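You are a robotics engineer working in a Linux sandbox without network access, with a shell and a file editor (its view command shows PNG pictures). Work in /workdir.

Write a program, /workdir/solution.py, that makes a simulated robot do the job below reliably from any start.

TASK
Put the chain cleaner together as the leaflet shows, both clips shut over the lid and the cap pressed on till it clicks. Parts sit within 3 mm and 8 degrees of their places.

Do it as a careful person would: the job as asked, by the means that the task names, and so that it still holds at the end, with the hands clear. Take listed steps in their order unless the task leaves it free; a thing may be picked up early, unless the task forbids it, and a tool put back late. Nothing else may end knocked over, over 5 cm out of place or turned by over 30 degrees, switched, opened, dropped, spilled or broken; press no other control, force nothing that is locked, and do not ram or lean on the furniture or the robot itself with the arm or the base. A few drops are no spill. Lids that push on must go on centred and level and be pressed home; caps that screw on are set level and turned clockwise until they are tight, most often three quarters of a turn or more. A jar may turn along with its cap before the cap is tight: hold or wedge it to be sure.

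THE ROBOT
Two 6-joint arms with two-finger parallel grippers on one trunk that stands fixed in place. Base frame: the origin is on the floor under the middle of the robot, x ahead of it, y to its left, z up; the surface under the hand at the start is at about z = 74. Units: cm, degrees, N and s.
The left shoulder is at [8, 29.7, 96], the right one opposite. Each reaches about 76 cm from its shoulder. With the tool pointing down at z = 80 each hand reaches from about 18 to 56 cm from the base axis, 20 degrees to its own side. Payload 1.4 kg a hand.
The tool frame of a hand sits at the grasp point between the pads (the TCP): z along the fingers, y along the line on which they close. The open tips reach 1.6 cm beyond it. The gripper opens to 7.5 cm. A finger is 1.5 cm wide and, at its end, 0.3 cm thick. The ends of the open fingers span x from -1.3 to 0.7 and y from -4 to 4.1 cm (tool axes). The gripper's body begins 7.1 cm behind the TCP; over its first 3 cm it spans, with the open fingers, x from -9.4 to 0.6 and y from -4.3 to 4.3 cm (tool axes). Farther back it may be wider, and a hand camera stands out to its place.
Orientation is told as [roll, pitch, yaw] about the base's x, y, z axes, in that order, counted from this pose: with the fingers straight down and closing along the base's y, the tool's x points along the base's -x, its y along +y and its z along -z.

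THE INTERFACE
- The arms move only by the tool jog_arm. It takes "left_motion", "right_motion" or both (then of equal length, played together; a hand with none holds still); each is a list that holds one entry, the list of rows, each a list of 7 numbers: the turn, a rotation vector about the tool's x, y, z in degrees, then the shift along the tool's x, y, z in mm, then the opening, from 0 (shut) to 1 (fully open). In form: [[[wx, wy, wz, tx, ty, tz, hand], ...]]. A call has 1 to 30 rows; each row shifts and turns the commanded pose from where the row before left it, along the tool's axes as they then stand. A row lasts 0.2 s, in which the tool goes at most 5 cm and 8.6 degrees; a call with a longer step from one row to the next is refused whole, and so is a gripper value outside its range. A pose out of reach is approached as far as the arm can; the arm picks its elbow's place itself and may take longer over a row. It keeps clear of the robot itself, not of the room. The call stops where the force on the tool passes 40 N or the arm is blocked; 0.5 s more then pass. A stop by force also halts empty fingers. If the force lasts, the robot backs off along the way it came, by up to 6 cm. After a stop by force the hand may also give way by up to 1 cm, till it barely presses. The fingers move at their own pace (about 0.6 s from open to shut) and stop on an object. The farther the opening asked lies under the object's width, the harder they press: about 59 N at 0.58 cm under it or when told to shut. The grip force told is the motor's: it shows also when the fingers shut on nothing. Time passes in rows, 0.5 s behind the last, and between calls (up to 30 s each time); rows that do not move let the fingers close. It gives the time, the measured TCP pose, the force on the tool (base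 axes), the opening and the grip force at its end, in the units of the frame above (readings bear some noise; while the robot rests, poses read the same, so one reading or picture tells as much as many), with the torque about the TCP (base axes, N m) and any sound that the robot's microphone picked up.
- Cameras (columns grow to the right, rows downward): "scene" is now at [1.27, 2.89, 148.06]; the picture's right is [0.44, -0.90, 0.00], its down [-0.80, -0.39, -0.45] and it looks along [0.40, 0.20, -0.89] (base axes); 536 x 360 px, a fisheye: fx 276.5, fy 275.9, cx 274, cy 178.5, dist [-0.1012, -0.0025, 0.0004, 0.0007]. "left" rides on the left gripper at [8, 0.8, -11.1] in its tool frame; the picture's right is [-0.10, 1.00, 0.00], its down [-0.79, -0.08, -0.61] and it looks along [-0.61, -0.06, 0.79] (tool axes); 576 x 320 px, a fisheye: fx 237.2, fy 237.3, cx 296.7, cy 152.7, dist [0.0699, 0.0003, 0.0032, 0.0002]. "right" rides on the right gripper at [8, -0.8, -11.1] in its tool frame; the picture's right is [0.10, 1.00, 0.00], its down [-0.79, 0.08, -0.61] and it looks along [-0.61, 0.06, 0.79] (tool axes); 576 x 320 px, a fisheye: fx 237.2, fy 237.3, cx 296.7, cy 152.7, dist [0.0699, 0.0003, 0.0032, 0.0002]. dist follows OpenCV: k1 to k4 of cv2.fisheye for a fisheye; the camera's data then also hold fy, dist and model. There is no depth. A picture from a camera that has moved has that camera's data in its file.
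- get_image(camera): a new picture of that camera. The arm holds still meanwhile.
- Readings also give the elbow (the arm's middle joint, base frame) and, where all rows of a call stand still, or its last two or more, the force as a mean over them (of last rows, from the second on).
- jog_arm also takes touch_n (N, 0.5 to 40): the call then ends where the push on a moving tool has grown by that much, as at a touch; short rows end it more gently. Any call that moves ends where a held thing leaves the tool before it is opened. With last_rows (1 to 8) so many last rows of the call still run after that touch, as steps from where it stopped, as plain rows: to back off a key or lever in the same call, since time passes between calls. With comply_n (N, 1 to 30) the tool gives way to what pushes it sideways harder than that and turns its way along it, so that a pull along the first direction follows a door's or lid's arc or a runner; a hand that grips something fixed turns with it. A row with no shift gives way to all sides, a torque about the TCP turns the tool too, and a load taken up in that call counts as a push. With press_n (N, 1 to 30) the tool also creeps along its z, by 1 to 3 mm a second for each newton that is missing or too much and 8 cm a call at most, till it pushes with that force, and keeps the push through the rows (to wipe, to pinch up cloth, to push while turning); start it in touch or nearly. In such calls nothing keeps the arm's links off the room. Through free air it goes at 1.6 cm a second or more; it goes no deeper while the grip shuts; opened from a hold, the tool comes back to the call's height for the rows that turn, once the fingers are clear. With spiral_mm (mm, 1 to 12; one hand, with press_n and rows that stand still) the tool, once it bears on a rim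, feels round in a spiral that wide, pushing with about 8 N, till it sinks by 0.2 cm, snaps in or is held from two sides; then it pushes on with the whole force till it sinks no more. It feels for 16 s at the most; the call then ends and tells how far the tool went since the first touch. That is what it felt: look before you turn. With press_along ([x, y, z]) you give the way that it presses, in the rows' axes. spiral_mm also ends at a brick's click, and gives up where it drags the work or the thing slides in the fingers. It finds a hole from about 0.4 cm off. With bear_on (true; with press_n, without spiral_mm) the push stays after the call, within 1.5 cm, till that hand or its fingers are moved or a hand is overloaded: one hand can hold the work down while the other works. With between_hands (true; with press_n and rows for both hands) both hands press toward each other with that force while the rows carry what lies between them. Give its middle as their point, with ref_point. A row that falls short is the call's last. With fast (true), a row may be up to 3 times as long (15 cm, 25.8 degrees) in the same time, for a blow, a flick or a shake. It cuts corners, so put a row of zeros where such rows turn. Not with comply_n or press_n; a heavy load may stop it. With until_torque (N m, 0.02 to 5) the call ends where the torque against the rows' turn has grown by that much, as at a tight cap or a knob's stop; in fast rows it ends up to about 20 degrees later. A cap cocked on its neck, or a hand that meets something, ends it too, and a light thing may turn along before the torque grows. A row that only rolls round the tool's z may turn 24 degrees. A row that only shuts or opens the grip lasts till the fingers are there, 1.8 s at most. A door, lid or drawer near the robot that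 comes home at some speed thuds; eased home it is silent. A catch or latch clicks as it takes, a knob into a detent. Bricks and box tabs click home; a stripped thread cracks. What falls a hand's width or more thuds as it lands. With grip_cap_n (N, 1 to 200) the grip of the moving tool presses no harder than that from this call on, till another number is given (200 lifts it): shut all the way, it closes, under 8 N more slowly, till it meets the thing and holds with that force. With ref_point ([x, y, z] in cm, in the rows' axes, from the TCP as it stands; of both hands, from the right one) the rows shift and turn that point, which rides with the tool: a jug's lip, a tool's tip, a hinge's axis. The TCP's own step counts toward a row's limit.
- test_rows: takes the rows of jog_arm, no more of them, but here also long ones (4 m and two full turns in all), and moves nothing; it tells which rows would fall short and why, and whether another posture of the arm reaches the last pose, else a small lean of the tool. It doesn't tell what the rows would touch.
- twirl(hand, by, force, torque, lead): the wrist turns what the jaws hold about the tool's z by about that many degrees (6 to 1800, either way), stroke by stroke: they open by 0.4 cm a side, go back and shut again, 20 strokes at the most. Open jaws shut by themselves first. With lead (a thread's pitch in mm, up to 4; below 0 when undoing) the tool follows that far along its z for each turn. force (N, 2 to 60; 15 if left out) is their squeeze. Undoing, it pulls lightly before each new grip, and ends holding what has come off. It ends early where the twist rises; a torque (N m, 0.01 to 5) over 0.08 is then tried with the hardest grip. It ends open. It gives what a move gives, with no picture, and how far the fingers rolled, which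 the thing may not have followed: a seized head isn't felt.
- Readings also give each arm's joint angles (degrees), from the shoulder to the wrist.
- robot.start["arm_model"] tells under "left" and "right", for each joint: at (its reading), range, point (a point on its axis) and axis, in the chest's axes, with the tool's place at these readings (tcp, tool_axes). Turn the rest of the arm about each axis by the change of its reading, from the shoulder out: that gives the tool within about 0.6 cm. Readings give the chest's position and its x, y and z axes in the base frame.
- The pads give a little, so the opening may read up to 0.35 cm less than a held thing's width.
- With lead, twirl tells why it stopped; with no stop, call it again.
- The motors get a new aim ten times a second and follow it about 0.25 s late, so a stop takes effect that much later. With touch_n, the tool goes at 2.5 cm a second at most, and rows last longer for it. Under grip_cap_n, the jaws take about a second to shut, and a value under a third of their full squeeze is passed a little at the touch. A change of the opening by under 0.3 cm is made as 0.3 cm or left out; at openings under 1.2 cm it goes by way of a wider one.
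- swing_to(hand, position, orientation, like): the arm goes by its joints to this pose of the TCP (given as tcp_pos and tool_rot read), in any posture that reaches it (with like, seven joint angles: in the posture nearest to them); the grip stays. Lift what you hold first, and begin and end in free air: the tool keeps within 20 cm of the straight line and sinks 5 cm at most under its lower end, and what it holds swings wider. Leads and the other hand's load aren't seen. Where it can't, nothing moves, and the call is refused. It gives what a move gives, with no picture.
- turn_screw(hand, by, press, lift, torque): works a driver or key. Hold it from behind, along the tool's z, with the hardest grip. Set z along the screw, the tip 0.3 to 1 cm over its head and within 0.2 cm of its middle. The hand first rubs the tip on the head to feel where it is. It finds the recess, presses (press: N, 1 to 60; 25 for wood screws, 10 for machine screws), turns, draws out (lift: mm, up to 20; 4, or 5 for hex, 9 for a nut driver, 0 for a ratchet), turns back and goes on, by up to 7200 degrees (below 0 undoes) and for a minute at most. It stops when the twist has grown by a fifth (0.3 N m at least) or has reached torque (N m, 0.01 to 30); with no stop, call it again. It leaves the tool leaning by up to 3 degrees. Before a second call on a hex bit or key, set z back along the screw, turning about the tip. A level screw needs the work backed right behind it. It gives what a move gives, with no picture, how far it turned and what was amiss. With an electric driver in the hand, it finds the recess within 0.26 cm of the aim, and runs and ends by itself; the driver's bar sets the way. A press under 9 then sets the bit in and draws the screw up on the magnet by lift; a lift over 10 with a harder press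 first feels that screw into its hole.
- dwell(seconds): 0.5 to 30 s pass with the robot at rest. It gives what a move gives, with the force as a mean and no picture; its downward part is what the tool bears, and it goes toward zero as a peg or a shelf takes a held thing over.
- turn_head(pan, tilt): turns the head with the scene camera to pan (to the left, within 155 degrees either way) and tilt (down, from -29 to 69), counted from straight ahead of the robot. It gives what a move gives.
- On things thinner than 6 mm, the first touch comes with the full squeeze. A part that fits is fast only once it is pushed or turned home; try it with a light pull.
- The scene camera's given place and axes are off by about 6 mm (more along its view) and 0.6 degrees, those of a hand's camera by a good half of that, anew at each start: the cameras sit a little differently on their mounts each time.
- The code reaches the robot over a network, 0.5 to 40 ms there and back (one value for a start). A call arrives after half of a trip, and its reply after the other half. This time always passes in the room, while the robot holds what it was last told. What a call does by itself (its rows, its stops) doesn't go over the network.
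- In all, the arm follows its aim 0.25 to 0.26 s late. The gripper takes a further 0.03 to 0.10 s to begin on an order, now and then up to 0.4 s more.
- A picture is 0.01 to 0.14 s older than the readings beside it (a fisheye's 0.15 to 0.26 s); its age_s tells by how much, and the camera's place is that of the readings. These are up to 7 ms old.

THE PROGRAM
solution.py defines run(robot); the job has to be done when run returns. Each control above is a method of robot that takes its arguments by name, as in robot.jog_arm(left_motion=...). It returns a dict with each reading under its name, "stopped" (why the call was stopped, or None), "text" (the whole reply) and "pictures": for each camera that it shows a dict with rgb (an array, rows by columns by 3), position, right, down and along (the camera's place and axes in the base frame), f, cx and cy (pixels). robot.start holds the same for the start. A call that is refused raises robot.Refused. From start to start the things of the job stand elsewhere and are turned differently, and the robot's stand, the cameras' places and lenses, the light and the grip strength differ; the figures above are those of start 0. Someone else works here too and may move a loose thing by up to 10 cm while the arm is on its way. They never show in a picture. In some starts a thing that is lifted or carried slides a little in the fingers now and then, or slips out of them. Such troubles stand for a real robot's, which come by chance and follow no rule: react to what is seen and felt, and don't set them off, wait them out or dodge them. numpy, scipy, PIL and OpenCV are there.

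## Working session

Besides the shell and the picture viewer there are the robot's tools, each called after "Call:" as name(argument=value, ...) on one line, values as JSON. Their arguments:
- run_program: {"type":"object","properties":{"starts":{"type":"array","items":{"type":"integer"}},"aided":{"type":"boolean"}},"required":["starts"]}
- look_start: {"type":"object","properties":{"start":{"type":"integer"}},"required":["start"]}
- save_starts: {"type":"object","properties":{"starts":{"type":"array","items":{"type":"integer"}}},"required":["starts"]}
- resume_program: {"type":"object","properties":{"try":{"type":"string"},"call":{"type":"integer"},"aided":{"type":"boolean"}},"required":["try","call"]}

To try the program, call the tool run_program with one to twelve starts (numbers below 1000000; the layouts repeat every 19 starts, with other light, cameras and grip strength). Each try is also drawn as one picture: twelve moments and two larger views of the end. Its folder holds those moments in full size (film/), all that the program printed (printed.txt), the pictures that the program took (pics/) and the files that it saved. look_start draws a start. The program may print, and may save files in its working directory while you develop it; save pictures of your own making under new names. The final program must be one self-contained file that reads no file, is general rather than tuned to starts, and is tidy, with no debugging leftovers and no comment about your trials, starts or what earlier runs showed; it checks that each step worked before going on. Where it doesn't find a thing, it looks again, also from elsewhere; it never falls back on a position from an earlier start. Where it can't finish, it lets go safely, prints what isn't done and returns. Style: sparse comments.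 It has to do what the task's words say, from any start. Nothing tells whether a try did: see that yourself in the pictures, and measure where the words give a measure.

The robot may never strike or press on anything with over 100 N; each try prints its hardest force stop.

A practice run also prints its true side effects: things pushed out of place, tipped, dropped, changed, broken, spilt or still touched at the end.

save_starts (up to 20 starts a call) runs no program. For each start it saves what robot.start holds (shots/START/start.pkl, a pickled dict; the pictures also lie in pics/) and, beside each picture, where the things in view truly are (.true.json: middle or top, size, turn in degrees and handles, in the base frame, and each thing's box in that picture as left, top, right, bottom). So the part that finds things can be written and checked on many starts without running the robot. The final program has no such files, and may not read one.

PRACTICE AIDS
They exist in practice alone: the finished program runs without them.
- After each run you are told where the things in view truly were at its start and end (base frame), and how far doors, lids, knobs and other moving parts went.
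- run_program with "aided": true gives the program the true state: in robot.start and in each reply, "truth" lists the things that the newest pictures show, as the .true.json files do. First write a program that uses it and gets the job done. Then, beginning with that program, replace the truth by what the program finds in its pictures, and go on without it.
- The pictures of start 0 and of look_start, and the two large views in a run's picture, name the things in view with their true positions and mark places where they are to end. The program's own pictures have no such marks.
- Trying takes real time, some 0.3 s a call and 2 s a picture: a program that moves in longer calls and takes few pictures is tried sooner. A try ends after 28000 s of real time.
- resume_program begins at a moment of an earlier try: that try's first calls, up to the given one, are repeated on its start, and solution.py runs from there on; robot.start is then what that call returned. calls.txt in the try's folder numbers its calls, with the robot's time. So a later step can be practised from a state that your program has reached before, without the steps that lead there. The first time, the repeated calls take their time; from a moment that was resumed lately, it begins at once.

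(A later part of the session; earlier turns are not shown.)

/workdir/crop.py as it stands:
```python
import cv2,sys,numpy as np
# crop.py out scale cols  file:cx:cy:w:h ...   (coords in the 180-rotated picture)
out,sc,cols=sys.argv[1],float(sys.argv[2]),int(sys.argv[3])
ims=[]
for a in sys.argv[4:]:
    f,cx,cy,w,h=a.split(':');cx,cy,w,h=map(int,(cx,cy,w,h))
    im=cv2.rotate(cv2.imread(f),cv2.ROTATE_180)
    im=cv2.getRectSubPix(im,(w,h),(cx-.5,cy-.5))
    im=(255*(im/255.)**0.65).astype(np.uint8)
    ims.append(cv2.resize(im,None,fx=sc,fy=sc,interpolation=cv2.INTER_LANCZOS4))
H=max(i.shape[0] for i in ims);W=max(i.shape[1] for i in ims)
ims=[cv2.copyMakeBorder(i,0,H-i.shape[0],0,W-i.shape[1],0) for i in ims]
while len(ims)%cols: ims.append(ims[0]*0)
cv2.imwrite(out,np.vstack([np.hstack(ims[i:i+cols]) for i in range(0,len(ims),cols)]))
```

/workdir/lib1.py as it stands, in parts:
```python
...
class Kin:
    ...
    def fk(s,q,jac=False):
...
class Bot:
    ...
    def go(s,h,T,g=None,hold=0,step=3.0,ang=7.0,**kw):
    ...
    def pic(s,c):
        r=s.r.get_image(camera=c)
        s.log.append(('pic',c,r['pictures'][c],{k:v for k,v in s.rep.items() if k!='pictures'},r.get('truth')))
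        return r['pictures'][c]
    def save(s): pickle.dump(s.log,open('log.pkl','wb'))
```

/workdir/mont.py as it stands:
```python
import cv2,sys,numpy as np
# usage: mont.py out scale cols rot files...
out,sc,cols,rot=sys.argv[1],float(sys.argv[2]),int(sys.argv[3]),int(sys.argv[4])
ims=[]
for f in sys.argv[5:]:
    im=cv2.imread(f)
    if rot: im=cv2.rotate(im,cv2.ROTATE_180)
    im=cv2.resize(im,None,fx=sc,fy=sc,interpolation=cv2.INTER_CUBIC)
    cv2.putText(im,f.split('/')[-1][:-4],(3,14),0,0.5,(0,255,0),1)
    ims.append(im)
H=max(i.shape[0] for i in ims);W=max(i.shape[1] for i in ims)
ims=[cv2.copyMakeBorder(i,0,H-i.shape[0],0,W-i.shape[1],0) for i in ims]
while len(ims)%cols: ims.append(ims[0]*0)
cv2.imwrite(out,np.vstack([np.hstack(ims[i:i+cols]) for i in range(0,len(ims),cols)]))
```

View /workdir/tmp/lay.png

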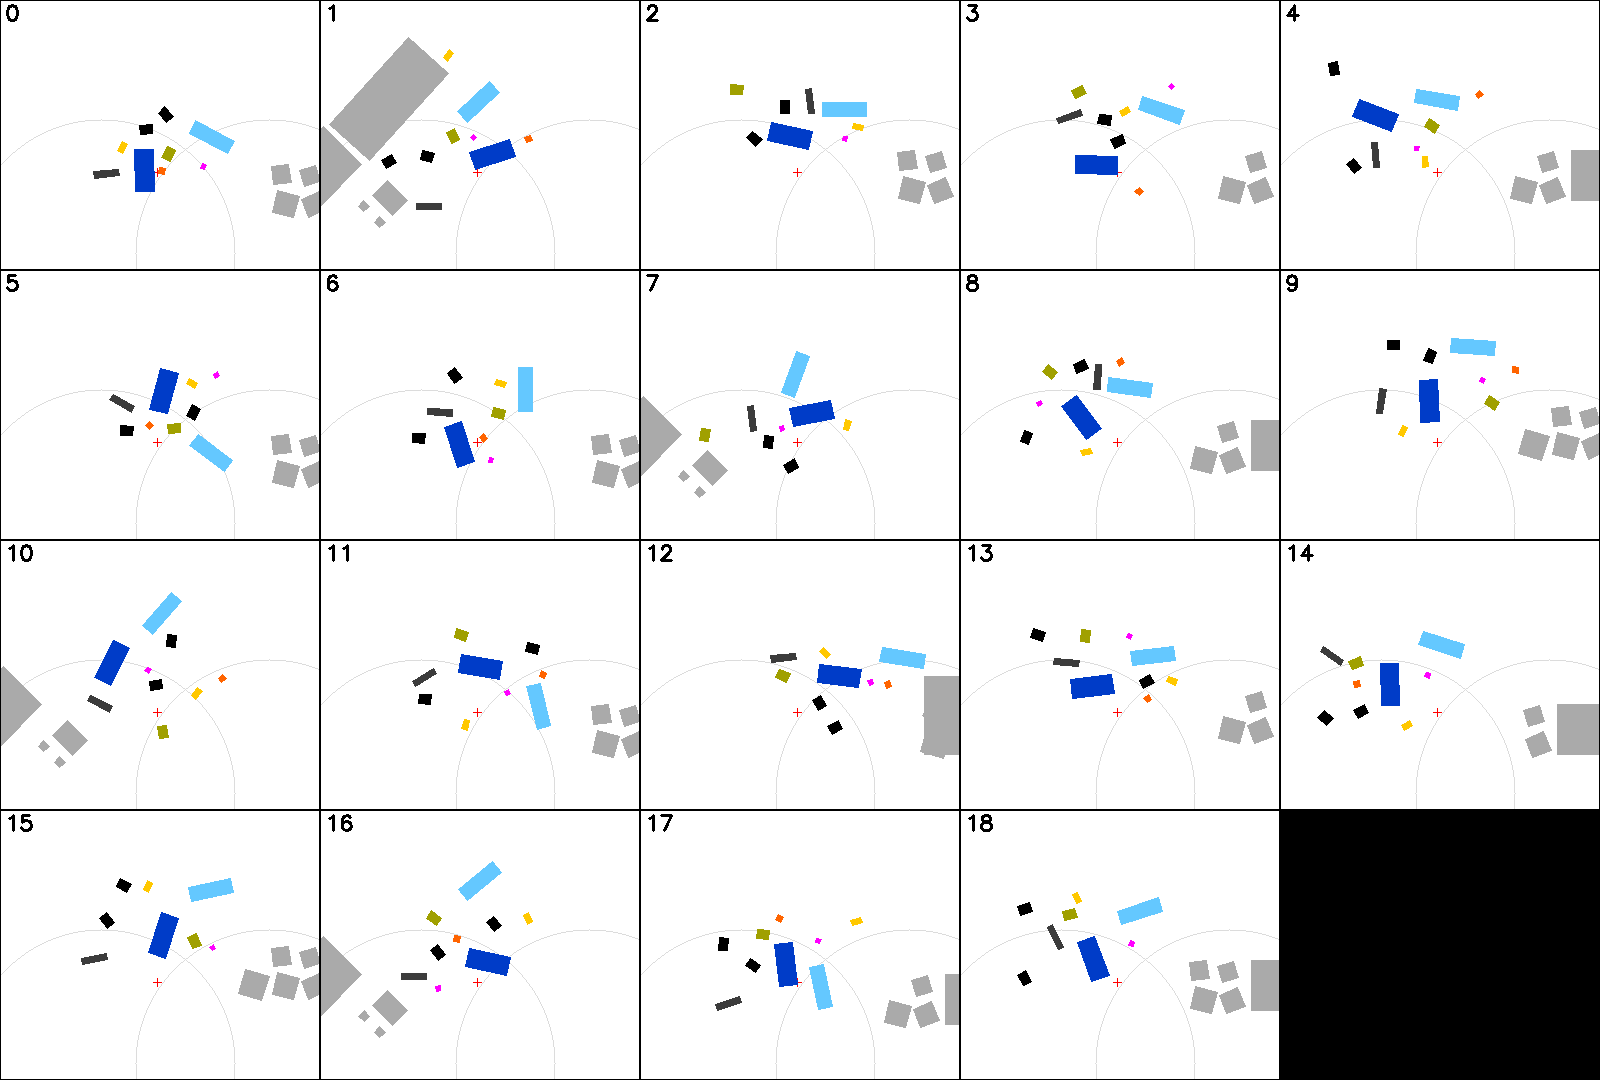

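Call:
run_program(starts=[0,16,3,5], aided=true)

```text
start 0: the program ran to its end; ended at 230 s after 127 calls; force stops 0; side effects: none; picture: runs/008_start0/film.png
truly, at the start (base frame, cm): blue cleaner tub middle [35.6, 14.5, 76.4], turned 1.0 degrees; round magnet middle [36.9, -6.6, 75.1], turned 162.0 degrees; yellow sponge middle [43.8, 22.3, 76.7], turned 58.0 degrees; brush wheel middle [55.5, 6.9, 75.6], turned 132.0 degrees; paddle wheel middle [41.3, 5.8, 75.6], turned -117.0 degrees; brush wheel middle [50.1, 13.8, 75.6], turned -174.0 degrees; clear cleaner lid middle [47.4, -9.5, 75.8], turned -118.0 degrees; black handle middle [34.4, 28.0, 75.1], turned 6.0 degrees; orange filler cap middle [35.3, 8.2, 74.6], turned -102.0 degrees; back orange clip middle [36.4, 19.6, 77.6], turned to 80.0 degrees (shut 0.0, open 80.0); front orange clip middle [36.5, 11.6, 77.6], turned to 80.0 degrees (shut 0.0, open 80.0); twenty-one tooth sprocket middle [23.9, -24.6, 77.7], turned -107.0 degrees; sixteen tooth sprocket middle [35.1, -24.4, 77.7], turned -119.0 degrees; thirteen tooth sprocket middle [44.5, -25.2, 77.7], turned -112.0 degrees; scrap tray middle [47.2, 40.8, 75.1], turned -90.0 degrees; fifteen tooth sprocket middle [34.1, -34.4, 77.7], turned -83.0 degrees
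truly, at the end (base frame, cm): blue cleaner tub middle [35.6, 14.5, 76.4], turned 1.0 degrees; round magnet middle [36.9, -6.6, 75.1], turned 162.0 degrees; yellow sponge middle [43.8, 22.3, 76.7], turned 58.0 degrees; brush wheel middle [55.5, 6.9, 75.6], turned 132.0 degrees; paddle wheel middle [41.3, 5.8, 75.6], turned -117.0 degrees; brush wheel middle [50.1, 13.8, 75.6], turned -174.0 degrees; clear cleaner lid middle [47.4, -9.5, 75.8], turned -118.0 degrees; black handle middle [34.4, 28.0, 75.1], turned 6.0 degrees; orange filler cap middle [35.3, 8.2, 74.6], turned -102.0 degrees; front orange clip middle [36.5, 11.6, 77.6], turned to 80.0 degrees (shut 0.0, open 80.0); back orange clip middle [36.4, 19.6, 77.6], turned to 80.0 degrees (shut 0.0, open 80.0); nineteen tooth sprocket middle [23.5, -36.0, 77.7], turned -104.0 degrees; fifteen tooth sprocket middle [34.1, -34.4, 77.7], turned -83.0 degrees; twenty-one tooth sprocket middle [23.9, -24.6, 77.7], turned -107.0 degrees; sixteen tooth sprocket middle [35.1, -24.4, 77.7], turned -119.0 degrees; seventeen tooth sprocket middle [23.3, -46.2, 77.7], turned -68.0 degrees
truly, parts that move: back orange clip turns from 0 (shut) to 80 (open) degrees: 80 at the start, 80 to 80 on the way, 80 at the end; front orange clip turns from 0 (shut) to 80 (open) degrees: 80 at the start, 80 to 80 on the way, 80 at the end
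 0.73] [-0.2, 0.1, 0.9] [25.9, 33.3, 0.0, 87.3, 59.4, 89.8, 26.9]
0.15 0 0 0 [0.05 0.12 0.71] [-0.1, 0.2, 0.9] [25.9, 33.3, 0.0, 87.3, 59.5, 89.8, 26.9]
0.15 0 0 0 [0.12 0.09 0.7 ] [-0.2, 0.1, 0.9] [25.9, 33.3, 0.0, 87.3, 59.4, 89.8, 26.9]
0.15 -0.2 0 0 [0.12 0.07 0.82] [-0.3, 0.0, 0.9] [25.9, 33.3, 0.0, 87.5, 59.1, 89.8, 26.9]
0.15 -0.4 0 0 [ 0.17 -0.02  0.94] [-0.4, -0.2, 0.9] [26.0, 33.3, 0.0, 87.7, 58.7, 89.8, 26.9]
0.15 -0.6 0 0 [0.08 0.05 0.97] [-0.3, -0.1, 0.8] [26.0, 33.3, 0.0, 88.1, 58.4, 89.8, 26.9]
0.15 -0.8 0 0 [ 0.26 -0.04  1.23] [-0.5, -0.4, 0.8] [26.0, 33.4, 0.0, 87.9, 58.2, 89.8, 26.9]
0.15 -1 0 0 [0.15 0.01 1.14] [-0.5, -0.4, 0.8] [26.0, 33.4, 0.0, 88.5, 57.5, 89.8, 26.9]
0.15 0 0.1 0 [ 0.08 -0.01  0.87] [-0.3, 0.0, 0.8] [26.0, 33.3, 0.0, 86.9, 59.6, 89.8, 26.9]
0.15 0 0.2 0 [ 0.07 -0.05  0.95] [-0.3, -0.1, 0.8] [26.0, 33.3, 0.0, 86.7, 59.7, 89.8, 26.9]
0.15 0 0.3 0 [ 0.03 -0.07  0.97] [-0.4, -0.2, 0.8] [26.0, 33.3, 0.0, 86.6, 59.7, 89.8, 26.9]
0.15 0 0 0.1 [-0.03  0.01  0.64] [-0.1, 0.4, 0.8] [26.0, 33.3, 0.0, 87.6, 59.4, 89.8, 26.9]
0.15 0 0 0.2 [-0.05 -0.04  0.62] [-0.1, 0.4, 0.9] [26.0, 33.3, 0.0, 87.7, 59.3, 89.8, 26.8]
0.15 0 0 0 [-0.01  0.09  0.69] [-0.1, 0.3, 0.8] [26.0, 33.3, 0.0, 87.5, 59.4, 89.8, 26.9]
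0.6 0 0 0 [0.   0.11 0.83] [-0.1, 0.3, 0.8] [26.0, 33.3, 0.0, 87.1, 59.8, 89.8, 26.9]
0.6 0 0 0 [0.   0.1  0.82] [-0.1, 0.3, 0.8] [26.0, 33.3, 0.0, 87.2, 59.8, 89.8, 26.9]
0.6 0 0 0 [-0.07  0.14  0.74] [-0.1, 0.4, 0.8] [26.0, 33.3, 0.0, 87.4, 59.7, 89.8, 26.9]
0.6 -0.2 0 0 [-0.02  0.09  0.87] [-0.1, 0.3, 0.8] [26.0, 33.3, 0.0, 87.6, 59.3, 89.8, 26.9]
0.6 -0.4 0 0 [0.22 0.02 1.11] [-0.3, -0.1, 0.9] [26.0, 33.3, 0.0, 87.3, 59.1, 89.8, 26.9]
0.6 -0.6 0 0 [0.05 0.06 1.07] [-0.3, 0.0, 0.8] [26.0, 33.3, 0.0, 87.9, 58.7, 89.8, 26.9]
0.6 -0.8 0 0 [0.14 0.   1.16] [-0.4, -0.2, 0.8] [26.0, 33.3, 0.0, 88.1, 58.2, 89.8, 26.9]
0.6 -1 0 0 [0.08 0.02 1.13] [-0.4, -0.3, 0.8] [26.0, 33.3, 0.0, 88.6, 57.6, 89.8, 26.9]
0.6 0 0.1 0 [-0.04  0.05  0.88] [-0.1, 0.2, 0.8] [26.0, 33.3, 0.0, 87.1, 59.8, 89.8, 26.9]
0.6 0 0.2 0 [-0.1   0.03  0.93] [-0.2, 0.2, 0.8] [26.0, 33.3, 0.0, 86.9, 59.9, 89.8, 26.9]
0.6 0 0.3 0 [-0.07 -0.02  1.  ] [-0.3, 0.0, 0.8] [26.0, 33.3, 0.0, 86.7, 59.9, 89.8, 26.9]
0.6 0 0 0.1 [-0.13  0.06  0.66] [0.0, 0.5, 0.8] [26.0, 33.3, 0.0, 87.7, 59.5, 89.8, 26.9]
0.6 0 0 0.2 [-0.01 -0.06  0.74] [-0.1, 0.4, 0.9] [26.0, 33.3, 0.0, 87.4, 59.7, 89.8, 26.8]
0.6 0 0 0 [0.05 0.07 0.83] [-0.2, 0.2, 0.8] [26.0, 33.3, 0.0, 87.2, 59.7, 89.8, 26.9]

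start 16: the program ran to its end; ended at 232 s after 127 calls; force stops 0; side effects: none; picture: runs/008_start16/film.png
truly, at the start (base frame, cm): blue cleaner tub middle [42.1, 6.2, 76.4], turned -102.0 degrees; round magnet middle [32.7, 23.8, 75.1], turned -80.0 degrees; yellow sponge middle [57.6, -8.2, 76.7], turned 118.0 degrees; brush wheel middle [45.6, 24.0, 75.6], turned -51.0 degrees; paddle wheel middle [57.8, 25.4, 75.6], turned -37.0 degrees; brush wheel middle [55.8, 4.0, 75.6], turned -48.0 degrees; clear cleaner lid middle [71.1, 8.8, 75.8], turned 129.0 degrees; black handle middle [36.9, 32.6, 75.1], turned 1.0 degrees; orange filler cap middle [50.4, 17.1, 74.6], turned 80.0 degrees; front orange clip middle [39.1, 5.9, 77.6], turned to 80.0 degrees (shut 0.0, open 80.0); back orange clip middle [46.9, 4.3, 77.6], turned to 80.0 degrees (shut 0.0, open 80.0); scrap tray middle [25.7, 41.0, 75.1], turned -45.0 degrees; twenty-one tooth sprocket middle [55.5, -21.7, 77.7], turned -62.0 degrees; new seal middle [17.1, 44.7, 74.5], turned -45.0 degrees; sixteen tooth sprocket middle [63.3, -13.6, 77.7], turned -74.0 degrees; worn seal middle [22.8, 50.3, 74.5], turned -45.0 degrees
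truly, at the end (base frame, cm): blue cleaner tub middle [42.1, 6.2, 76.4], turned -102.0 degrees; round magnet middle [32.7, 23.8, 75.1], turned -80.0 degrees; yellow sponge middle [57.6, -8.2, 76.7], turned 118.0 degrees; brush wheel middle [45.6, 24.0, 75.6], turned -51.0 degrees; paddle wheel middle [57.8, 25.4, 75.6], turned -37.0 degrees; brush wheel middle [55.8, 4.0, 75.6], turned -48.0 degrees; clear cleaner lid middle [71.1, 8.8, 75.8], turned 129.0 degrees; black handle middle [36.9, 32.6, 75.1], turned 1.0 degrees; orange filler cap middle [50.4, 17.1, 74.6], turned 80.0 degrees; front orange clip middle [39.1, 5.9, 77.6], turned to 80.0 degrees (shut 0.0, open 80.0); back orange clip middle [46.9, 4.3, 77.6], turned to 80.0 degrees (shut 0.0, open 80.0); scrap tray middle [25.7, 41.0, 75.1], turned -45.0 degrees; sixteen tooth sprocket middle [63.3, -13.6, 77.7], turned -74.0 degrees; leaflet middle [67.6, 38.7, 87.3], turned -37.0 degrees; thirteen tooth sprocket middle [70.5, -7.6, 77.7], turned -67.0 degrees; twenty-one tooth sprocket middle [55.5, -21.7, 77.7], turned -62.0 degrees
truly, parts that move: front orange clip turns from 0 (shut) to 80 (open) degrees: 80 at the start, 80 to 80 on the way, 80 at the end; back orange clip turns from 0 (shut) to 80 (open) degrees: 80 at the start, 80 to 80 on the way, 80 at the end
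0, 87.5, 59.2, 90.5, 26.8]
0.15 0 0 0 [0.17 0.33 0.73] [0.3, -0.5, 0.9] [25.9, 32.9, 0.0, 87.9, 58.9, 90.5, 26.8]
0.15 0 0 0 [0.3  0.29 0.88] [0.2, -0.7, 0.9] [25.9, 32.9, 0.0, 87.5, 59.1, 90.5, 26.8]
0.15 0 0 0 [0.29 0.28 0.88] [0.2, -0.7, 0.9] [25.9, 32.9, 0.0, 87.5, 59.1, 90.5, 26.8]
0.15 -0.2 0 0 [0.38 0.2  0.94] [0.1, -0.9, 0.9] [25.9, 32.9, 0.0, 87.8, 58.5, 90.5, 26.8]
0.15 -0.4 0 0 [0.31 0.26 1.05] [0.1, -0.8, 0.9] [25.9, 32.9, 0.0, 87.9, 58.5, 90.5, 26.8]
0.15 -0.6 0 0 [0.29 0.25 1.07] [0.1, -0.9, 0.9] [25.9, 32.9, 0.0, 88.4, 57.9, 90.5, 26.8]
0.15 -0.8 0 0 [0.34 0.23 1.18] [0.0, -1.0, 0.9] [25.9, 32.9, 0.0, 88.6, 57.6, 90.5, 26.8]
0.15 -1 0 0 [0.38 0.19 1.26] [-0.1, -1.3, 0.9] [25.9, 32.9, 0.0, 88.7, 57.1, 90.5, 26.8]
0.15 0 0.1 0 [0.19 0.26 0.86] [0.2, -0.7, 0.9] [25.9, 32.9, 0.0, 87.5, 59.1, 90.5, 26.8]
0.15 0 0.2 0 [0.3  0.18 1.07] [0.0, -1.0, 0.9] [25.9, 32.9, 0.0, 86.9, 59.3, 90.5, 26.8]
0.15 0 0.3 0 [0.35 0.12 1.24] [-0.1, -1.2, 0.9] [25.9, 32.9, 0.0, 86.5, 59.5, 90.5, 26.8]
0.15 0 0 0.1 [0.2  0.21 0.76] [0.3, -0.5, 0.9] [25.9, 32.9, 0.0, 87.8, 59.0, 90.5, 26.8]
0.15 0 0 0.2 [0.08 0.18 0.65] [0.4, -0.3, 0.9] [25.9, 32.9, 0.0, 88.1, 58.9, 90.5, 26.8]
0.15 0 0 0 [0.3  0.25 0.85] [0.2, -0.7, 0.9] [25.9, 32.9, 0.0, 87.5, 59.0, 90.5, 26.8]
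0.6 0 0 0 [0.06 0.34 0.69] [0.4, -0.3, 0.9] [25.9, 32.9, 0.0, 88.0, 59.0, 90.5, 26.8]
0.6 0 0 0 [0.18 0.32 0.81] [0.3, -0.5, 0.9] [25.9, 32.9, 0.0, 87.7, 59.2, 90.5, 26.8]
0.6 0 0 0 [0.08 0.37 0.69] [0.4, -0.3, 0.9] [25.9, 32.9, 0.0, 88.0, 59.0, 90.5, 26.8]
0.6 -0.2 0 0 [0.21 0.29 0.89] [0.2, -0.6, 0.9] [25.9, 32.9, 0.0, 87.9, 58.8, 90.5, 26.8]
0.6 -0.4 0 0 [0.15 0.3  0.95] [0.3, -0.5, 0.9] [25.9, 32.9, 0.0, 88.3, 58.5, 90.5, 26.8]
0.6 -0.6 0 0 [0.19 0.28 0.99] [0.2, -0.7, 0.9] [25.9, 32.9, 0.0, 88.6, 57.9, 90.5, 26.8]
0.6 -0.8 0 0 [0.37 0.19 1.28] [0.0, -1.1, 0.9] [25.9, 32.9, 0.0, 88.3, 57.8, 90.5, 26.8]
0.6 -1 0 0 [0.3  0.22 1.24] [0.0, -1.1, 0.9] [25.9, 33.0, 0.0, 88.8, 57.2, 90.5, 26.8]
0.6 0 0.1 0 [0.13 0.28 0.93] [0.3, -0.5, 0.9] [25.9, 32.9, 0.0, 87.3, 59.4, 90.5, 26.8]
0.6 0 0.2 0 [0.3  0.17 1.15] [0.0, -0.9, 0.9] [25.9, 33.0, 0.0, 86.7, 59.5, 90.5, 26.8]
0.6 0 0.3 0 [0.22 0.16 1.19] [0.1, -0.9, 0.9] [25.9, 33.0, 0.0, 86.5, 59.7, 90.5, 26.8]
0.6 0 0 0.1 [-0.02  0.3   0.66] [0.5, -0.1, 0.9] [25.9, 32.9, 0.0, 88.1, 59.1, 90.5, 26.8]
0.6 0 0 0.2 [0.08 0.17 0.71] [0.4, -0.3, 0.9] [25.9, 32.9, 0.0, 88.0, 59.0, 90.5, 26.8]
0.6 0 0 0 [0.19 0.23 0.85] [0.3, -0.5, 0.8] [26.0, 32.9, 0.0, 87.5, 59.2, 90.5, 26.8]

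start 3: the program ran to its end; ended at 234 s after 127 calls; force stops 0; side effects: none; picture: runs/008_start3/film.png
truly, at the start (base frame, cm): blue cleaner tub middle [37.5, 17.3, 76.4], turned -92.0 degrees; round magnet middle [65.5, -9.4, 75.1], turned 43.0 degrees; yellow sponge middle [56.6, 7.1, 76.7], turned -147.0 degrees; brush wheel middle [53.7, 14.4, 75.6], turned -8.0 degrees; paddle wheel middle [63.5, 23.5, 75.6], turned -155.0 degrees; brush wheel middle [45.9, 9.5, 75.6], turned 25.0 degrees; clear cleaner lid middle [57.0, -5.8, 75.8], turned -109.0 degrees; black handle middle [54.7, 27.0, 75.1], turned -160.0 degrees; orange filler cap middle [28.0, 2.1, 74.6], turned -135.0 degrees; front orange clip middle [34.6, 16.5, 77.6], turned to 80.0 degrees (shut 0.0, open 80.0); twenty-one tooth sprocket middle [28.9, -19.6, 77.7], turned -107.0 degrees; back orange clip middle [42.6, 16.2, 77.6], turned to 80.0 degrees (shut 0.0, open 80.0); sixteen tooth sprocket middle [40.1, -19.4, 77.7], turned -119.0 degrees; nineteen tooth sprocket middle [28.5, -31.0, 77.7], turned -104.0 degrees; fifteen tooth sprocket middle [39.1, -29.4, 77.7], turned -83.0 degrees; thirteen tooth sprocket middle [49.5, -20.2, 77.7], turned -112.0 degrees
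truly, at the end (base frame, cm): blue cleaner tub middle [37.5, 17.3, 76.4], turned -92.0 degrees; round magnet middle [65.5, -9.4, 75.1], turned 43.0 degrees; yellow sponge middle [56.6, 7.1, 76.7], turned -147.0 degrees; brush wheel middle [53.7, 14.4, 75.6], turned -8.0 degrees; paddle wheel middle [63.5, 23.5, 75.6], turned -155.0 degrees; brush wheel middle [45.9, 9.5, 75.6], turned 25.0 degrees; clear cleaner lid middle [57.0, -5.8, 75.8], turned -109.0 degrees; black handle middle [54.7, 27.0, 75.1], turned -160.0 degrees; orange filler cap middle [28.0, 2.1, 74.6], turned -135.0 degrees; front orange clip middle [34.6, 16.5, 77.6], turned to 80.0 degrees (shut 0.0, open 80.0); back orange clip middle [42.6, 16.2, 77.6], turned to 80.0 degrees (shut 0.0, open 80.0); nineteen tooth sprocket middle [28.5, -31.0, 77.7], turned -104.0 degrees; seventeen tooth sprocket middle [28.3, -41.2, 77.7], turned -68.0 degrees; fifteen tooth sprocket middle [39.1, -29.4, 77.7], turned -83.0 degrees; twenty-one tooth sprocket middle [28.9, -19.6, 77.7], turned -107.0 degrees; fourteen tooth sprocket middle [38.5, -39.6, 77.7], turned -74.0 degrees
truly, parts that move: front orange clip turns from 0 (shut) to 80 (open) degrees: 80 at the start, 80 to 80 on the way, 80 at the end; back orange clip turns from 0 (shut) to 80 (open) degrees: 80 at the start, 80 to 80 on the way, 80 at the end
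.4, 59.2, 89.7, 26.8]
0.15 0 0 0 [ 0.19 -0.06  0.95] [-0.5, -0.4, 0.7] [26.1, 32.9, 0.0, 87.3, 59.2, 89.7, 26.8]
0.15 0 0 0 [ 0.14 -0.02  0.9 ] [-0.5, -0.3, 0.7] [26.1, 32.9, 0.0, 87.4, 59.2, 89.7, 26.8]
0.15 -0.2 0 0 [ 0.15 -0.04  1.05] [-0.5, -0.4, 0.7] [26.1, 32.9, 0.0, 87.5, 59.0, 89.7, 26.8]
0.15 -0.4 0 0 [ 0.21 -0.07  1.13] [-0.6, -0.6, 0.7] [26.1, 32.9, 0.0, 87.8, 58.5, 89.7, 26.8]
0.15 -0.6 0 0 [ 0.2  -0.06  1.12] [-0.6, -0.7, 0.7] [26.1, 32.9, 0.0, 88.3, 57.9, 89.7, 26.8]
0.15 -0.8 0 0 [ 0.29 -0.11  1.28] [-0.8, -0.9, 0.7] [26.1, 32.9, 0.0, 88.3, 57.6, 89.7, 26.8]
0.15 -1 0 0 [ 0.32 -0.13  1.4 ] [-0.8, -0.9, 0.7] [26.1, 33.0, 0.0, 88.5, 57.3, 89.7, 26.8]
0.15 0 0.1 0 [ 0.22 -0.12  1.1 ] [-0.6, -0.5, 0.7] [26.1, 33.0, 0.0, 86.9, 59.4, 89.7, 26.8]
0.15 0 0.2 0 [ 0.24 -0.18  1.21] [-0.7, -0.7, 0.7] [26.1, 33.0, 0.0, 86.5, 59.6, 89.7, 26.8]
0.15 0 0.3 0 [ 0.17 -0.16  1.21] [-0.7, -0.8, 0.8] [26.0, 33.0, 0.0, 86.5, 59.5, 89.7, 26.8]
0.15 0 0 0.1 [ 0.08 -0.1   0.87] [-0.4, -0.2, 0.7] [26.1, 32.9, 0.0, 87.5, 59.2, 89.7, 26.8]
0.15 0 0 0.2 [ 0.06 -0.15  0.81] [-0.4, -0.1, 0.8] [26.0, 32.9, 0.0, 87.7, 59.1, 89.7, 26.8]
0.15 0 0 0 [ 0.17 -0.03  0.95] [-0.5, -0.3, 0.7] [26.1, 33.0, 0.0, 87.3, 59.3, 89.7, 26.8]
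0.6 0 0 0 [0.1  0.   0.94] [-0.4, -0.2, 0.7] [26.1, 33.0, 0.0, 87.3, 59.4, 89.7, 26.8]
0.6 0 0 0 [ 0.09 -0.01  0.93] [-0.4, -0.2, 0.7] [26.1, 33.0, 0.0, 87.3, 59.4, 89.7, 26.8]
0.6 0 0 0 [ 0.1  -0.02  0.97] [-0.4, -0.1, 0.7] [26.1, 33.0, 0.0, 87.3, 59.5, 89.7, 26.8]
0.6 -0.2 0 0 [ 0.14 -0.05  1.04] [-0.5, -0.3, 0.7] [26.1, 33.0, 0.0, 87.5, 59.0, 89.7, 26.8]
0.6 -0.4 0 0 [0.08 0.02 1.03] [-0.4, -0.3, 0.7] [26.1, 33.0, 0.0, 88.1, 58.5, 89.7, 26.8]
0.6 -0.6 0 0 [ 0.16 -0.05  1.16] [-0.6, -0.5, 0.7] [26.1, 33.0, 0.0, 88.1, 58.2, 89.7, 26.8]
0.6 -0.8 0 0 [ 0.18 -0.06  1.28] [-0.6, -0.6, 0.7] [26.1, 33.0, 0.0, 88.3, 57.9, 89.7, 26.8]
0.6 -1 0 0 [ 0.2  -0.08  1.37] [-0.7, -0.7, 0.7] [26.1, 33.0, 0.0, 88.6, 57.5, 89.7, 26.8]
0.6 0 0.1 0 [ 0.1  -0.08  1.04] [-0.5, -0.3, 0.7] [26.1, 33.0, 0.0, 87.1, 59.5, 89.7, 26.8]
0.6 0 0.2 0 [ 0.06 -0.1   1.11] [-0.5, -0.4, 0.7] [26.1, 33.0, 0.0, 86.8, 59.6, 89.7, 26.8]
0.6 0 0.3 0 [ 0.1  -0.15  1.24] [-0.6, -0.7, 0.7] [26.1, 33.0, 0.0, 86.5, 59.7, 89.7, 26.8]
0.6 0 0 0.1 [-0.01 -0.08  0.84] [-0.3, 0.0, 0.7] [26.1, 32.9, 0.0, 87.6, 59.3, 89.7, 26.8]
0.6 0 0 0.2 [-0.03 -0.12  0.76] [-0.3, 0.1, 0.7] [26.0, 32.9, 0.0, 87.8, 59.2, 89.7, 26.8]
0.6 0 0 0 [0.03 0.01 0.9 ] [-0.4, -0.1, 0.7] [26.1, 33.0, 0.0, 87.5, 59.3, 89.7, 26.8]

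start 5: the program ran to its end; ended at 227 s after 127 calls; force stops 0; side effects: none; picture: runs/008_start5/film.png
truly, at the start (base frame, cm): blue cleaner tub middle [53.1, 7.5, 76.4], turned 166.0 degrees; round magnet middle [58.9, -11.3, 75.1], turned -148.0 degrees; yellow sponge middle [55.9, -2.5, 76.7], turned 148.0 degrees; brush wheel middle [45.5, -2.9, 75.6], turned -119.0 degrees; paddle wheel middle [39.8, 3.9, 75.6], turned -178.0 degrees; brush wheel middle [39.0, 20.8, 75.6], turned 177.0 degrees; clear cleaner lid middle [31.1, -9.4, 75.8], turned 53.0 degrees; black handle middle [48.8, 22.4, 75.1], turned -30.0 degrees; orange filler cap middle [40.9, 12.6, 74.6], turned -45.0 degrees; seventeen tooth sprocket middle [23.3, -46.2, 77.7], turned -68.0 degrees; fourteen tooth sprocket middle [33.5, -44.6, 77.7], turned -74.0 degrees; nineteen tooth sprocket middle [23.5, -36.0, 77.7], turned -104.0 degrees; blue spacer middle [28.7, -55.7, 77.1], turned -90.0 degrees; blue spacer middle [22.3, -55.7, 77.1], turned -90.0 degrees; fifteen tooth sprocket middle [34.1, -34.4, 77.7], turned -83.0 degrees; blue spacer middle [35.1, -55.7, 77.1], turned -90.0 degrees
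truly, at the end (base frame, cm): blue cleaner tub middle [53.1, 7.5, 76.4], turned 166.0 degrees; round magnet middle [58.9, -11.3, 75.1], turned -148.0 degrees; yellow sponge middle [55.9, -2.5, 76.7], turned 148.0 degrees; brush wheel middle [45.5, -2.9, 75.6], turned -119.0 degrees; paddle wheel middle [39.8, 3.9, 75.6], turned -178.0 degrees; brush wheel middle [39.0, 20.8, 75.6], turned 177.0 degrees; clear cleaner lid middle [31.1, -9.4, 75.8], turned 53.0 degrees; black handle middle [48.8, 22.4, 75.1], turned -30.0 degrees; orange filler cap middle [40.9, 12.6, 74.6], turned -45.0 degrees; front orange clip middle [52.9, 10.5, 77.6], turned to 80.0 degrees (shut 0.0, open 80.0); back orange clip middle [51.0, 2.7, 77.6], turned to 80.0 degrees (shut 0.0, open 80.0); nineteen tooth sprocket middle [23.5, -36.0, 77.7], turned -104.0 degrees; fifteen tooth sprocket middle [34.1, -34.4, 77.7], turned -83.0 degrees; twenty-one tooth sprocket middle [23.9, -24.6, 77.7], turned -107.0 degrees; sixteen tooth sprocket middle [35.1, -24.4, 77.7], turned -119.0 degrees; seventeen tooth sprocket middle [23.3, -46.2, 77.7], turned -68.0 degrees
truly, parts that move: front orange clip turns from 0 (shut) to 80 (open) degrees: 80 at the start, 80 to 80 on the way, 80 at the end; back orange clip turns from 0 (shut) to 80 (open) degrees: 80 at the start, 80 to 80 on the way, 80 at the end
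[-0.3, -0.2, 1.0] [26.0, 33.0, 0.0, 87.3, 59.3, 89.9, 27.0]
0.15 0 0 0 [0.09 0.07 0.79] [-0.2, -0.1, 1.0] [26.0, 33.0, 0.0, 87.5, 59.2, 89.9, 27.0]
0.15 0 0 0 [0.21 0.03 0.95] [-0.3, -0.3, 1.0] [26.0, 33.0, 0.0, 87.1, 59.4, 89.9, 27.0]
0.15 -0.2 0 0 [0.21 0.06 0.94] [-0.4, -0.4, 1.0] [26.0, 33.1, 0.0, 87.5, 58.9, 89.9, 27.0]
0.15 -0.4 0 0 [ 0.27 -0.02  1.16] [-0.4, -0.5, 1.0] [26.0, 33.1, 0.0, 87.5, 58.8, 89.9, 27.0]
0.15 -0.6 0 0 [0.24 0.   1.13] [-0.5, -0.6, 1.0] [26.0, 33.1, 0.0, 88.0, 58.2, 89.9, 27.0]
0.15 -0.8 0 0 [ 0.33 -0.03  1.26] [-0.6, -0.8, 1.0] [26.0, 33.1, 0.0, 88.1, 57.8, 89.9, 27.0]
0.15 -1 0 0 [ 0.37 -0.04  1.36] [-0.6, -0.9, 1.0] [26.0, 33.1, 0.0, 88.3, 57.5, 89.9, 27.0]
0.15 0 0.1 0 [ 0.18 -0.02  1.03] [-0.3, -0.3, 1.0] [26.0, 33.0, 0.0, 86.9, 59.6, 89.9, 27.0]
0.15 0 0.2 0 [ 0.19 -0.03  1.09] [-0.5, -0.6, 1.0] [26.0, 33.1, 0.0, 86.7, 59.5, 89.9, 27.0]
0.15 0 0.3 0 [ 0.22 -0.07  1.23] [-0.5, -0.7, 1.0] [25.9, 33.1, 0.0, 86.3, 59.7, 89.9, 27.0]
0.15 0 0 0.1 [ 0.18 -0.07  0.86] [-0.3, -0.3, 1.0] [26.0, 33.0, 0.0, 87.4, 59.2, 89.9, 27.0]
0.15 0 0 0.2 [ 0.11 -0.09  0.78] [-0.2, -0.1, 1.0] [25.9, 33.0, 0.0, 87.6, 59.2, 89.9, 27.0]
0.15 0 0 0 [0.24 0.02 0.99] [-0.3, -0.3, 1.0] [26.0, 33.0, 0.0, 87.1, 59.5, 89.9, 27.0]
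0.6 0 0 0 [0.07 0.09 0.9 ] [-0.1, 0.1, 1.0] [26.0, 33.0, 0.0, 87.3, 59.6, 89.9, 27.0]
0.6 0 0 0 [0.11 0.07 0.93] [-0.2, -0.1, 1.0] [26.0, 33.0, 0.0, 87.2, 59.6, 89.9, 27.0]
0.6 0 0 0 [0.03 0.1  0.87] [-0.1, 0.1, 1.0] [26.0, 33.0, 0.0, 87.4, 59.6, 89.9, 27.0]
0.6 -0.2 0 0 [0.06 0.11 0.89] [-0.2, -0.1, 1.0] [26.0, 33.0, 0.0, 87.8, 59.0, 89.9, 27.0]
0.6 -0.4 0 0 [0.16 0.06 1.08] [-0.3, -0.3, 1.0] [26.0, 33.1, 0.0, 87.7, 58.8, 89.9, 27.0]
0.6 -0.6 0 0 [0.15 0.05 1.17] [-0.4, -0.4, 1.0] [26.0, 33.1, 0.0, 88.0, 58.5, 89.9, 27.0]
0.6 -0.8 0 0 [ 0.31 -0.03  1.36] [-0.5, -0.7, 1.0] [26.0, 33.1, 0.0, 87.9, 58.1, 89.9, 27.0]
0.6 -1 0 0 [ 0.4  -0.07  1.36] [-0.5, -0.7, 1.0] [26.0, 33.4, 0.0, 87.9, 57.8, 89.9, 27.0]
0.6 0 0.1 0 [0.09 0.04 0.89] [-0.2, 0.0, 1.0] [26.0, 33.3, 0.0, 86.9, 59.7, 89.9, 27.0]
0.6 0 0.2 0 [ 0.09 -0.01  0.94] [-0.2, -0.2, 1.0] [26.0, 33.4, 0.0, 86.7, 59.7, 89.9, 27.0]
0.6 0 0.3 0 [ 0.1  -0.07  1.13] [-0.3, -0.3, 1.0] [26.0, 33.4, 0.0, 86.2, 60.0, 89.9, 27.0]
0.6 0 0 0.1 [0.06 0.03 0.74] [0.0, 0.2, 1.0] [25.9, 33.3, 0.0, 87.3, 59.6, 89.9, 27.0]
0.6 0 0 0.2 [ 0.06 -0.06  0.84] [-0.1, 0.1, 1.0] [25.9, 33.1, 0.0, 87.4, 59.5, 89.9, 27.0]
0.6 0 0 0 [0.1  0.04 0.91] [-0.2, 0.0, 1.0] [26.0, 33.1, 0.0, 87.2, 59.6, 89.9, 27.0]
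```

```bash
cd /workdir && R=runs/008_start0/pics; ls $R/*.png | tr '\n' ' '; python3 mont.py tmp/m.png 0.9 3 1 $(ls $R/*_left.png | tail -n 5 | sed -n '1p;3p;4p;5p') $(ls $R/*_right.png | tail -n 12| sed -n '3p;6,12p')
```

```text
runs/008_start0/pics/000_left.png runs/008_start0/pics/000_right.png runs/008_start0/pics/000_scene.png runs/008_start0/pics/007_left.png runs/008_start0/pics/010_right.png runs/008_start0/pics/012_left.png runs/008_start0/pics/014_right.png runs/008_start0/pics/017_left.png runs/008_start0/pics/019_right.png runs/008_start0/pics/021_left.png runs/008_start0/pics/024_right.png runs/008_start0/pics/026_left.png runs/008_start0/pics/028_right.png runs/008_start0/pics/035_right.png runs/008_start0/pics/037_right.png runs/008_start0/pics/039_right.png runs/008_start0/pics/042_right.png runs/008_start0/pics/044_right.png runs/008_start0/pics/046_right.png runs/008_start0/pics/049_right.png 
```

View /workdir/tmp/m.png

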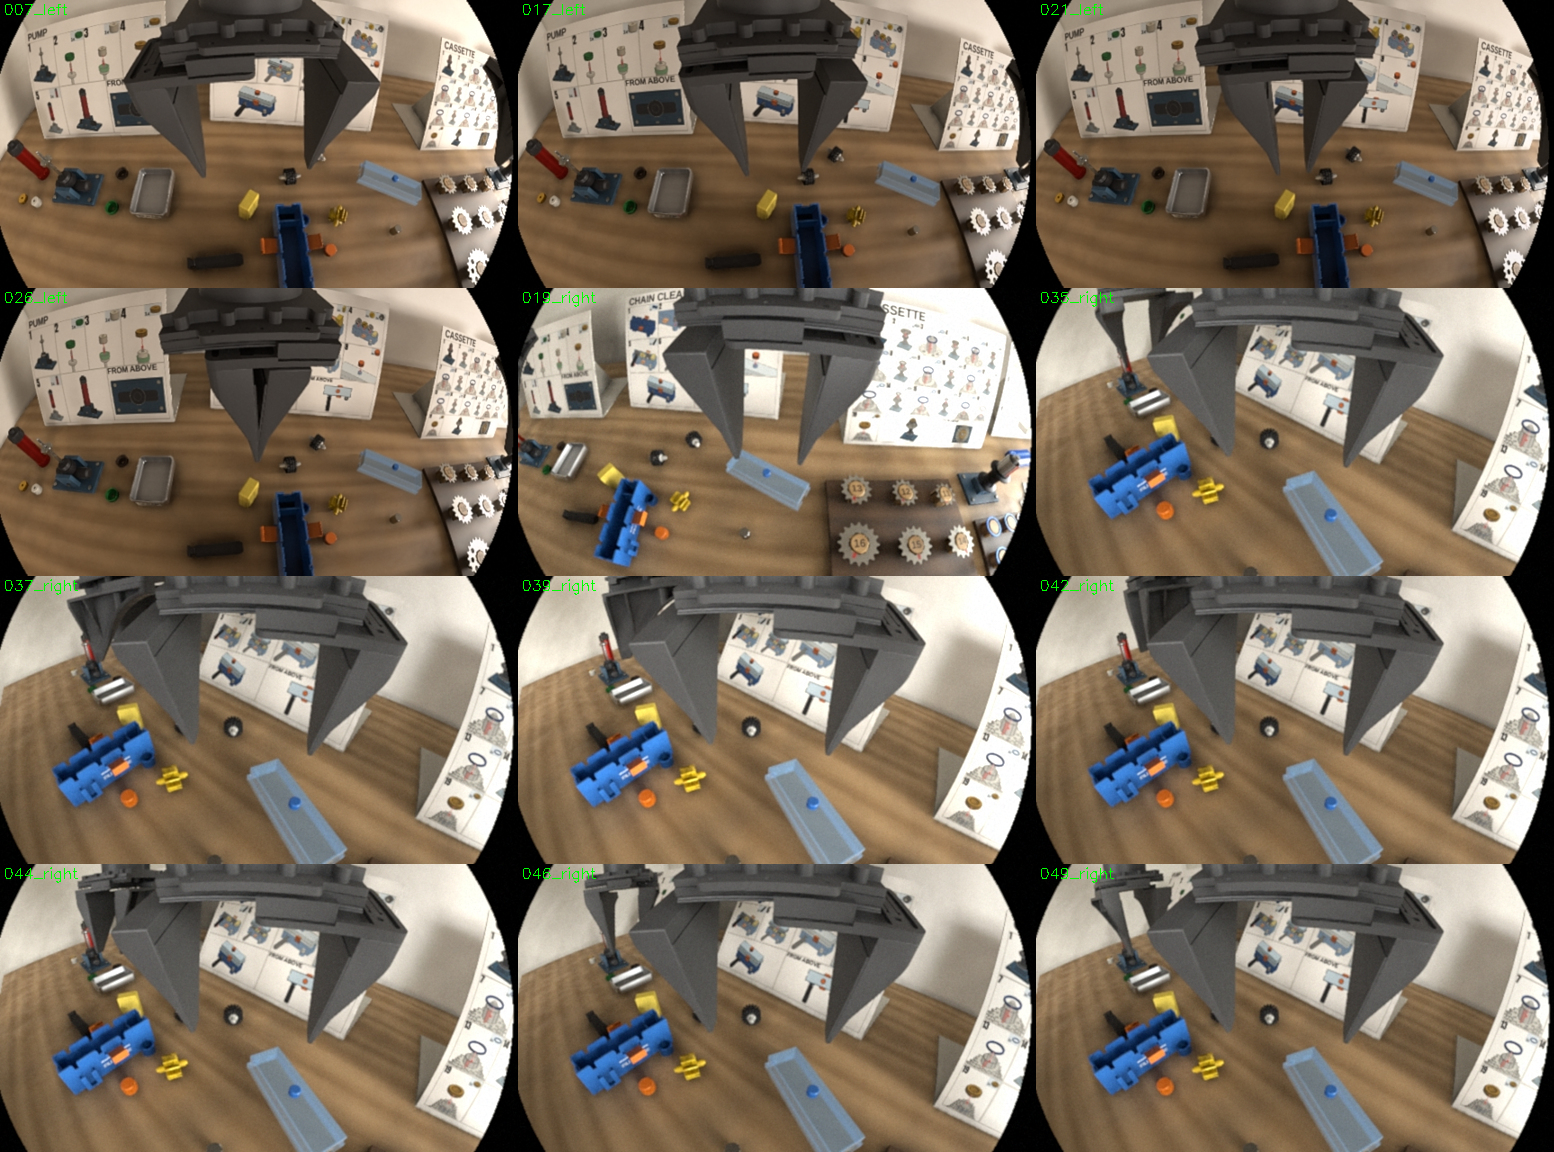

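```bash
cd /workdir && cat > exp.py <<'E'
def run(robot):
    b=Bot(robot)
    for h in ('left','right'):
        b.go(h,b.kin[h].fk(np.array([-10,-5,100,85,90,0.])),hold=1)
    k=b.kin['left']
    b.go('left',k.fk(np.array([10,-20,85,20,90,0.])),g=0.6)
    b.rep=robot.turn_head(pan=20,tilt=10)
    for q6 in (0,35,70,105,-35,-70,-105):
        b.go('left',k.fk(np.array([52,-20,85,15,90,q6*1.])),hold=3); b.pic('scene')
        if q6==105: b.go('left',k.fk(np.array([52,-20,85,15,90,0.])))
    b.save()
E
cat lib1.py exp.py > solution.py
R=runs/005_start0/pics; python3 crop.py tmp/m2.png 3.2 3 $R/046_left.png:395:235:150:170 $R/064_left.png:425:165:150:100  $R/028_left.png:460:165:150:100 runs/008_start0/pics/037_right.png:330:260:150:120 $R/061_left.png:285:130:150:100 $R/059_left.png:160:170:150:120
```

```text
(no output)
```

Call:
run_program(starts=[0], aided=true)

```text
start 0: the program ran to its end; ended at 30 s after 19 calls; force stops 0; side effects: none; picture: runs/009_start0/film.png
truly, at the start (base frame, cm): blue cleaner tub middle [35.6, 14.5, 76.4], turned 1.0 degrees; round magnet middle [36.9, -6.6, 75.1], turned 162.0 degrees; yellow sponge middle [43.8, 22.3, 76.7], turned 58.0 degrees; brush wheel middle [55.5, 6.9, 75.6], turned 132.0 degrees; paddle wheel middle [41.3, 5.8, 75.6], turned -117.0 degrees; brush wheel middle [50.1, 13.8, 75.6], turned -174.0 degrees; clear cleaner lid middle [47.4, -9.5, 75.8], turned -118.0 degrees; black handle middle [34.4, 28.0, 75.1], turned 6.0 degrees; orange filler cap middle [35.3, 8.2, 74.6], turned -102.0 degrees; back orange clip middle [36.4, 19.6, 77.6], turned to 80.0 degrees (shut 0.0, open 80.0); front orange clip middle [36.5, 11.6, 77.6], turned to 80.0 degrees (shut 0.0, open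 80.0); twenty-one tooth sprocket middle [23.9, -24.6, 77.7], turned -107.0 degrees; sixteen tooth sprocket middle [35.1, -24.4, 77.7], turned -119.0 degrees; thirteen tooth sprocket middle [44.5, -25.2, 77.7], turned -112.0 degrees; scrap tray middle [47.2, 40.8, 75.1], turned -90.0 degrees; fifteen tooth sprocket middle [34.1, -34.4, 77.7], turned -83.0 degrees
truly, at the end (base frame, cm): blue cleaner tub middle [35.6, 14.5, 76.4], turned 1.0 degrees; round magnet middle [36.9, -6.6, 75.1], turned 162.0 degrees; yellow sponge middle [43.8, 22.3, 76.7], turned 58.0 degrees; brush wheel middle [55.5, 6.9, 75.6], turned 132.0 degrees; paddle wheel middle [41.3, 5.8, 75.6], turned -117.0 degrees; brush wheel middle [50.1, 13.8, 75.6], turned -174.0 degrees; clear cleaner lid middle [47.4, -9.5, 75.8], turned -118.0 degrees; black handle middle [34.4, 28.0, 75.1], turned 6.0 degrees; orange filler cap middle [35.3, 8.2, 74.6], turned -102.0 degrees; nineteen tooth sprocket middle [23.5, -36.0, 77.7], turned -104.0 degrees; fifteen tooth sprocket middle [34.1, -34.4, 77.7], turned -83.0 degrees; twenty-one tooth sprocket middle [23.9, -24.6, 77.7], turned -107.0 degrees; sixteen tooth sprocket middle [35.1, -24.4, 77.7], turned -119.0 degrees; seventeen tooth sprocket middle [23.3, -46.2, 77.7], turned -68.0 degrees; fourteen tooth sprocket middle [33.5, -44.6, 77.7], turned -74.0 degrees; sprocket board middle [33.7, -35.0, 76.0], turned -90.0 degrees
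truly, parts that move: back orange clip turns from 0 (shut) to 80 (open) degrees: 80 at the start, 80 to 80 on the way, 80 at the end; front orange clip turns from 0 (shut) to 80 (open) degrees: 80 at the start, 80 to 80 on the way, 80 at the end
```

View /workdir/tmp/m2.png

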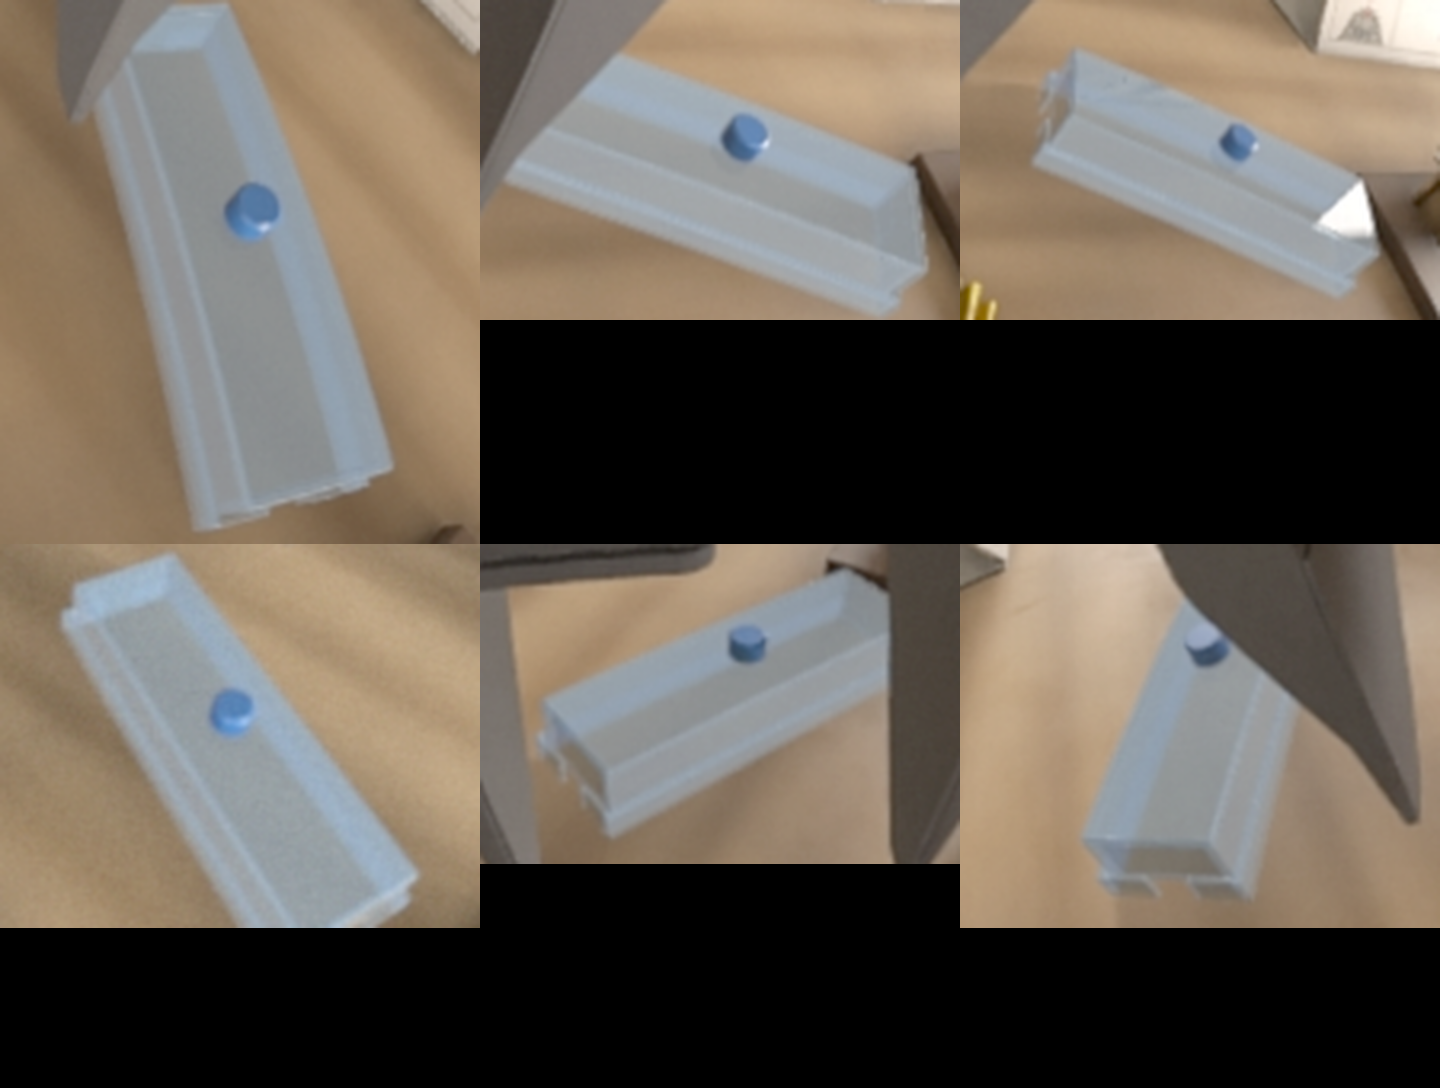

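```bash
cd /workdir && R=runs/009_start0/pics; python3 mont.py tmp/m.png 0.75 4 0 $(ls $R/*_scene.png | tail -n 7)
```

```text
(no output)
```

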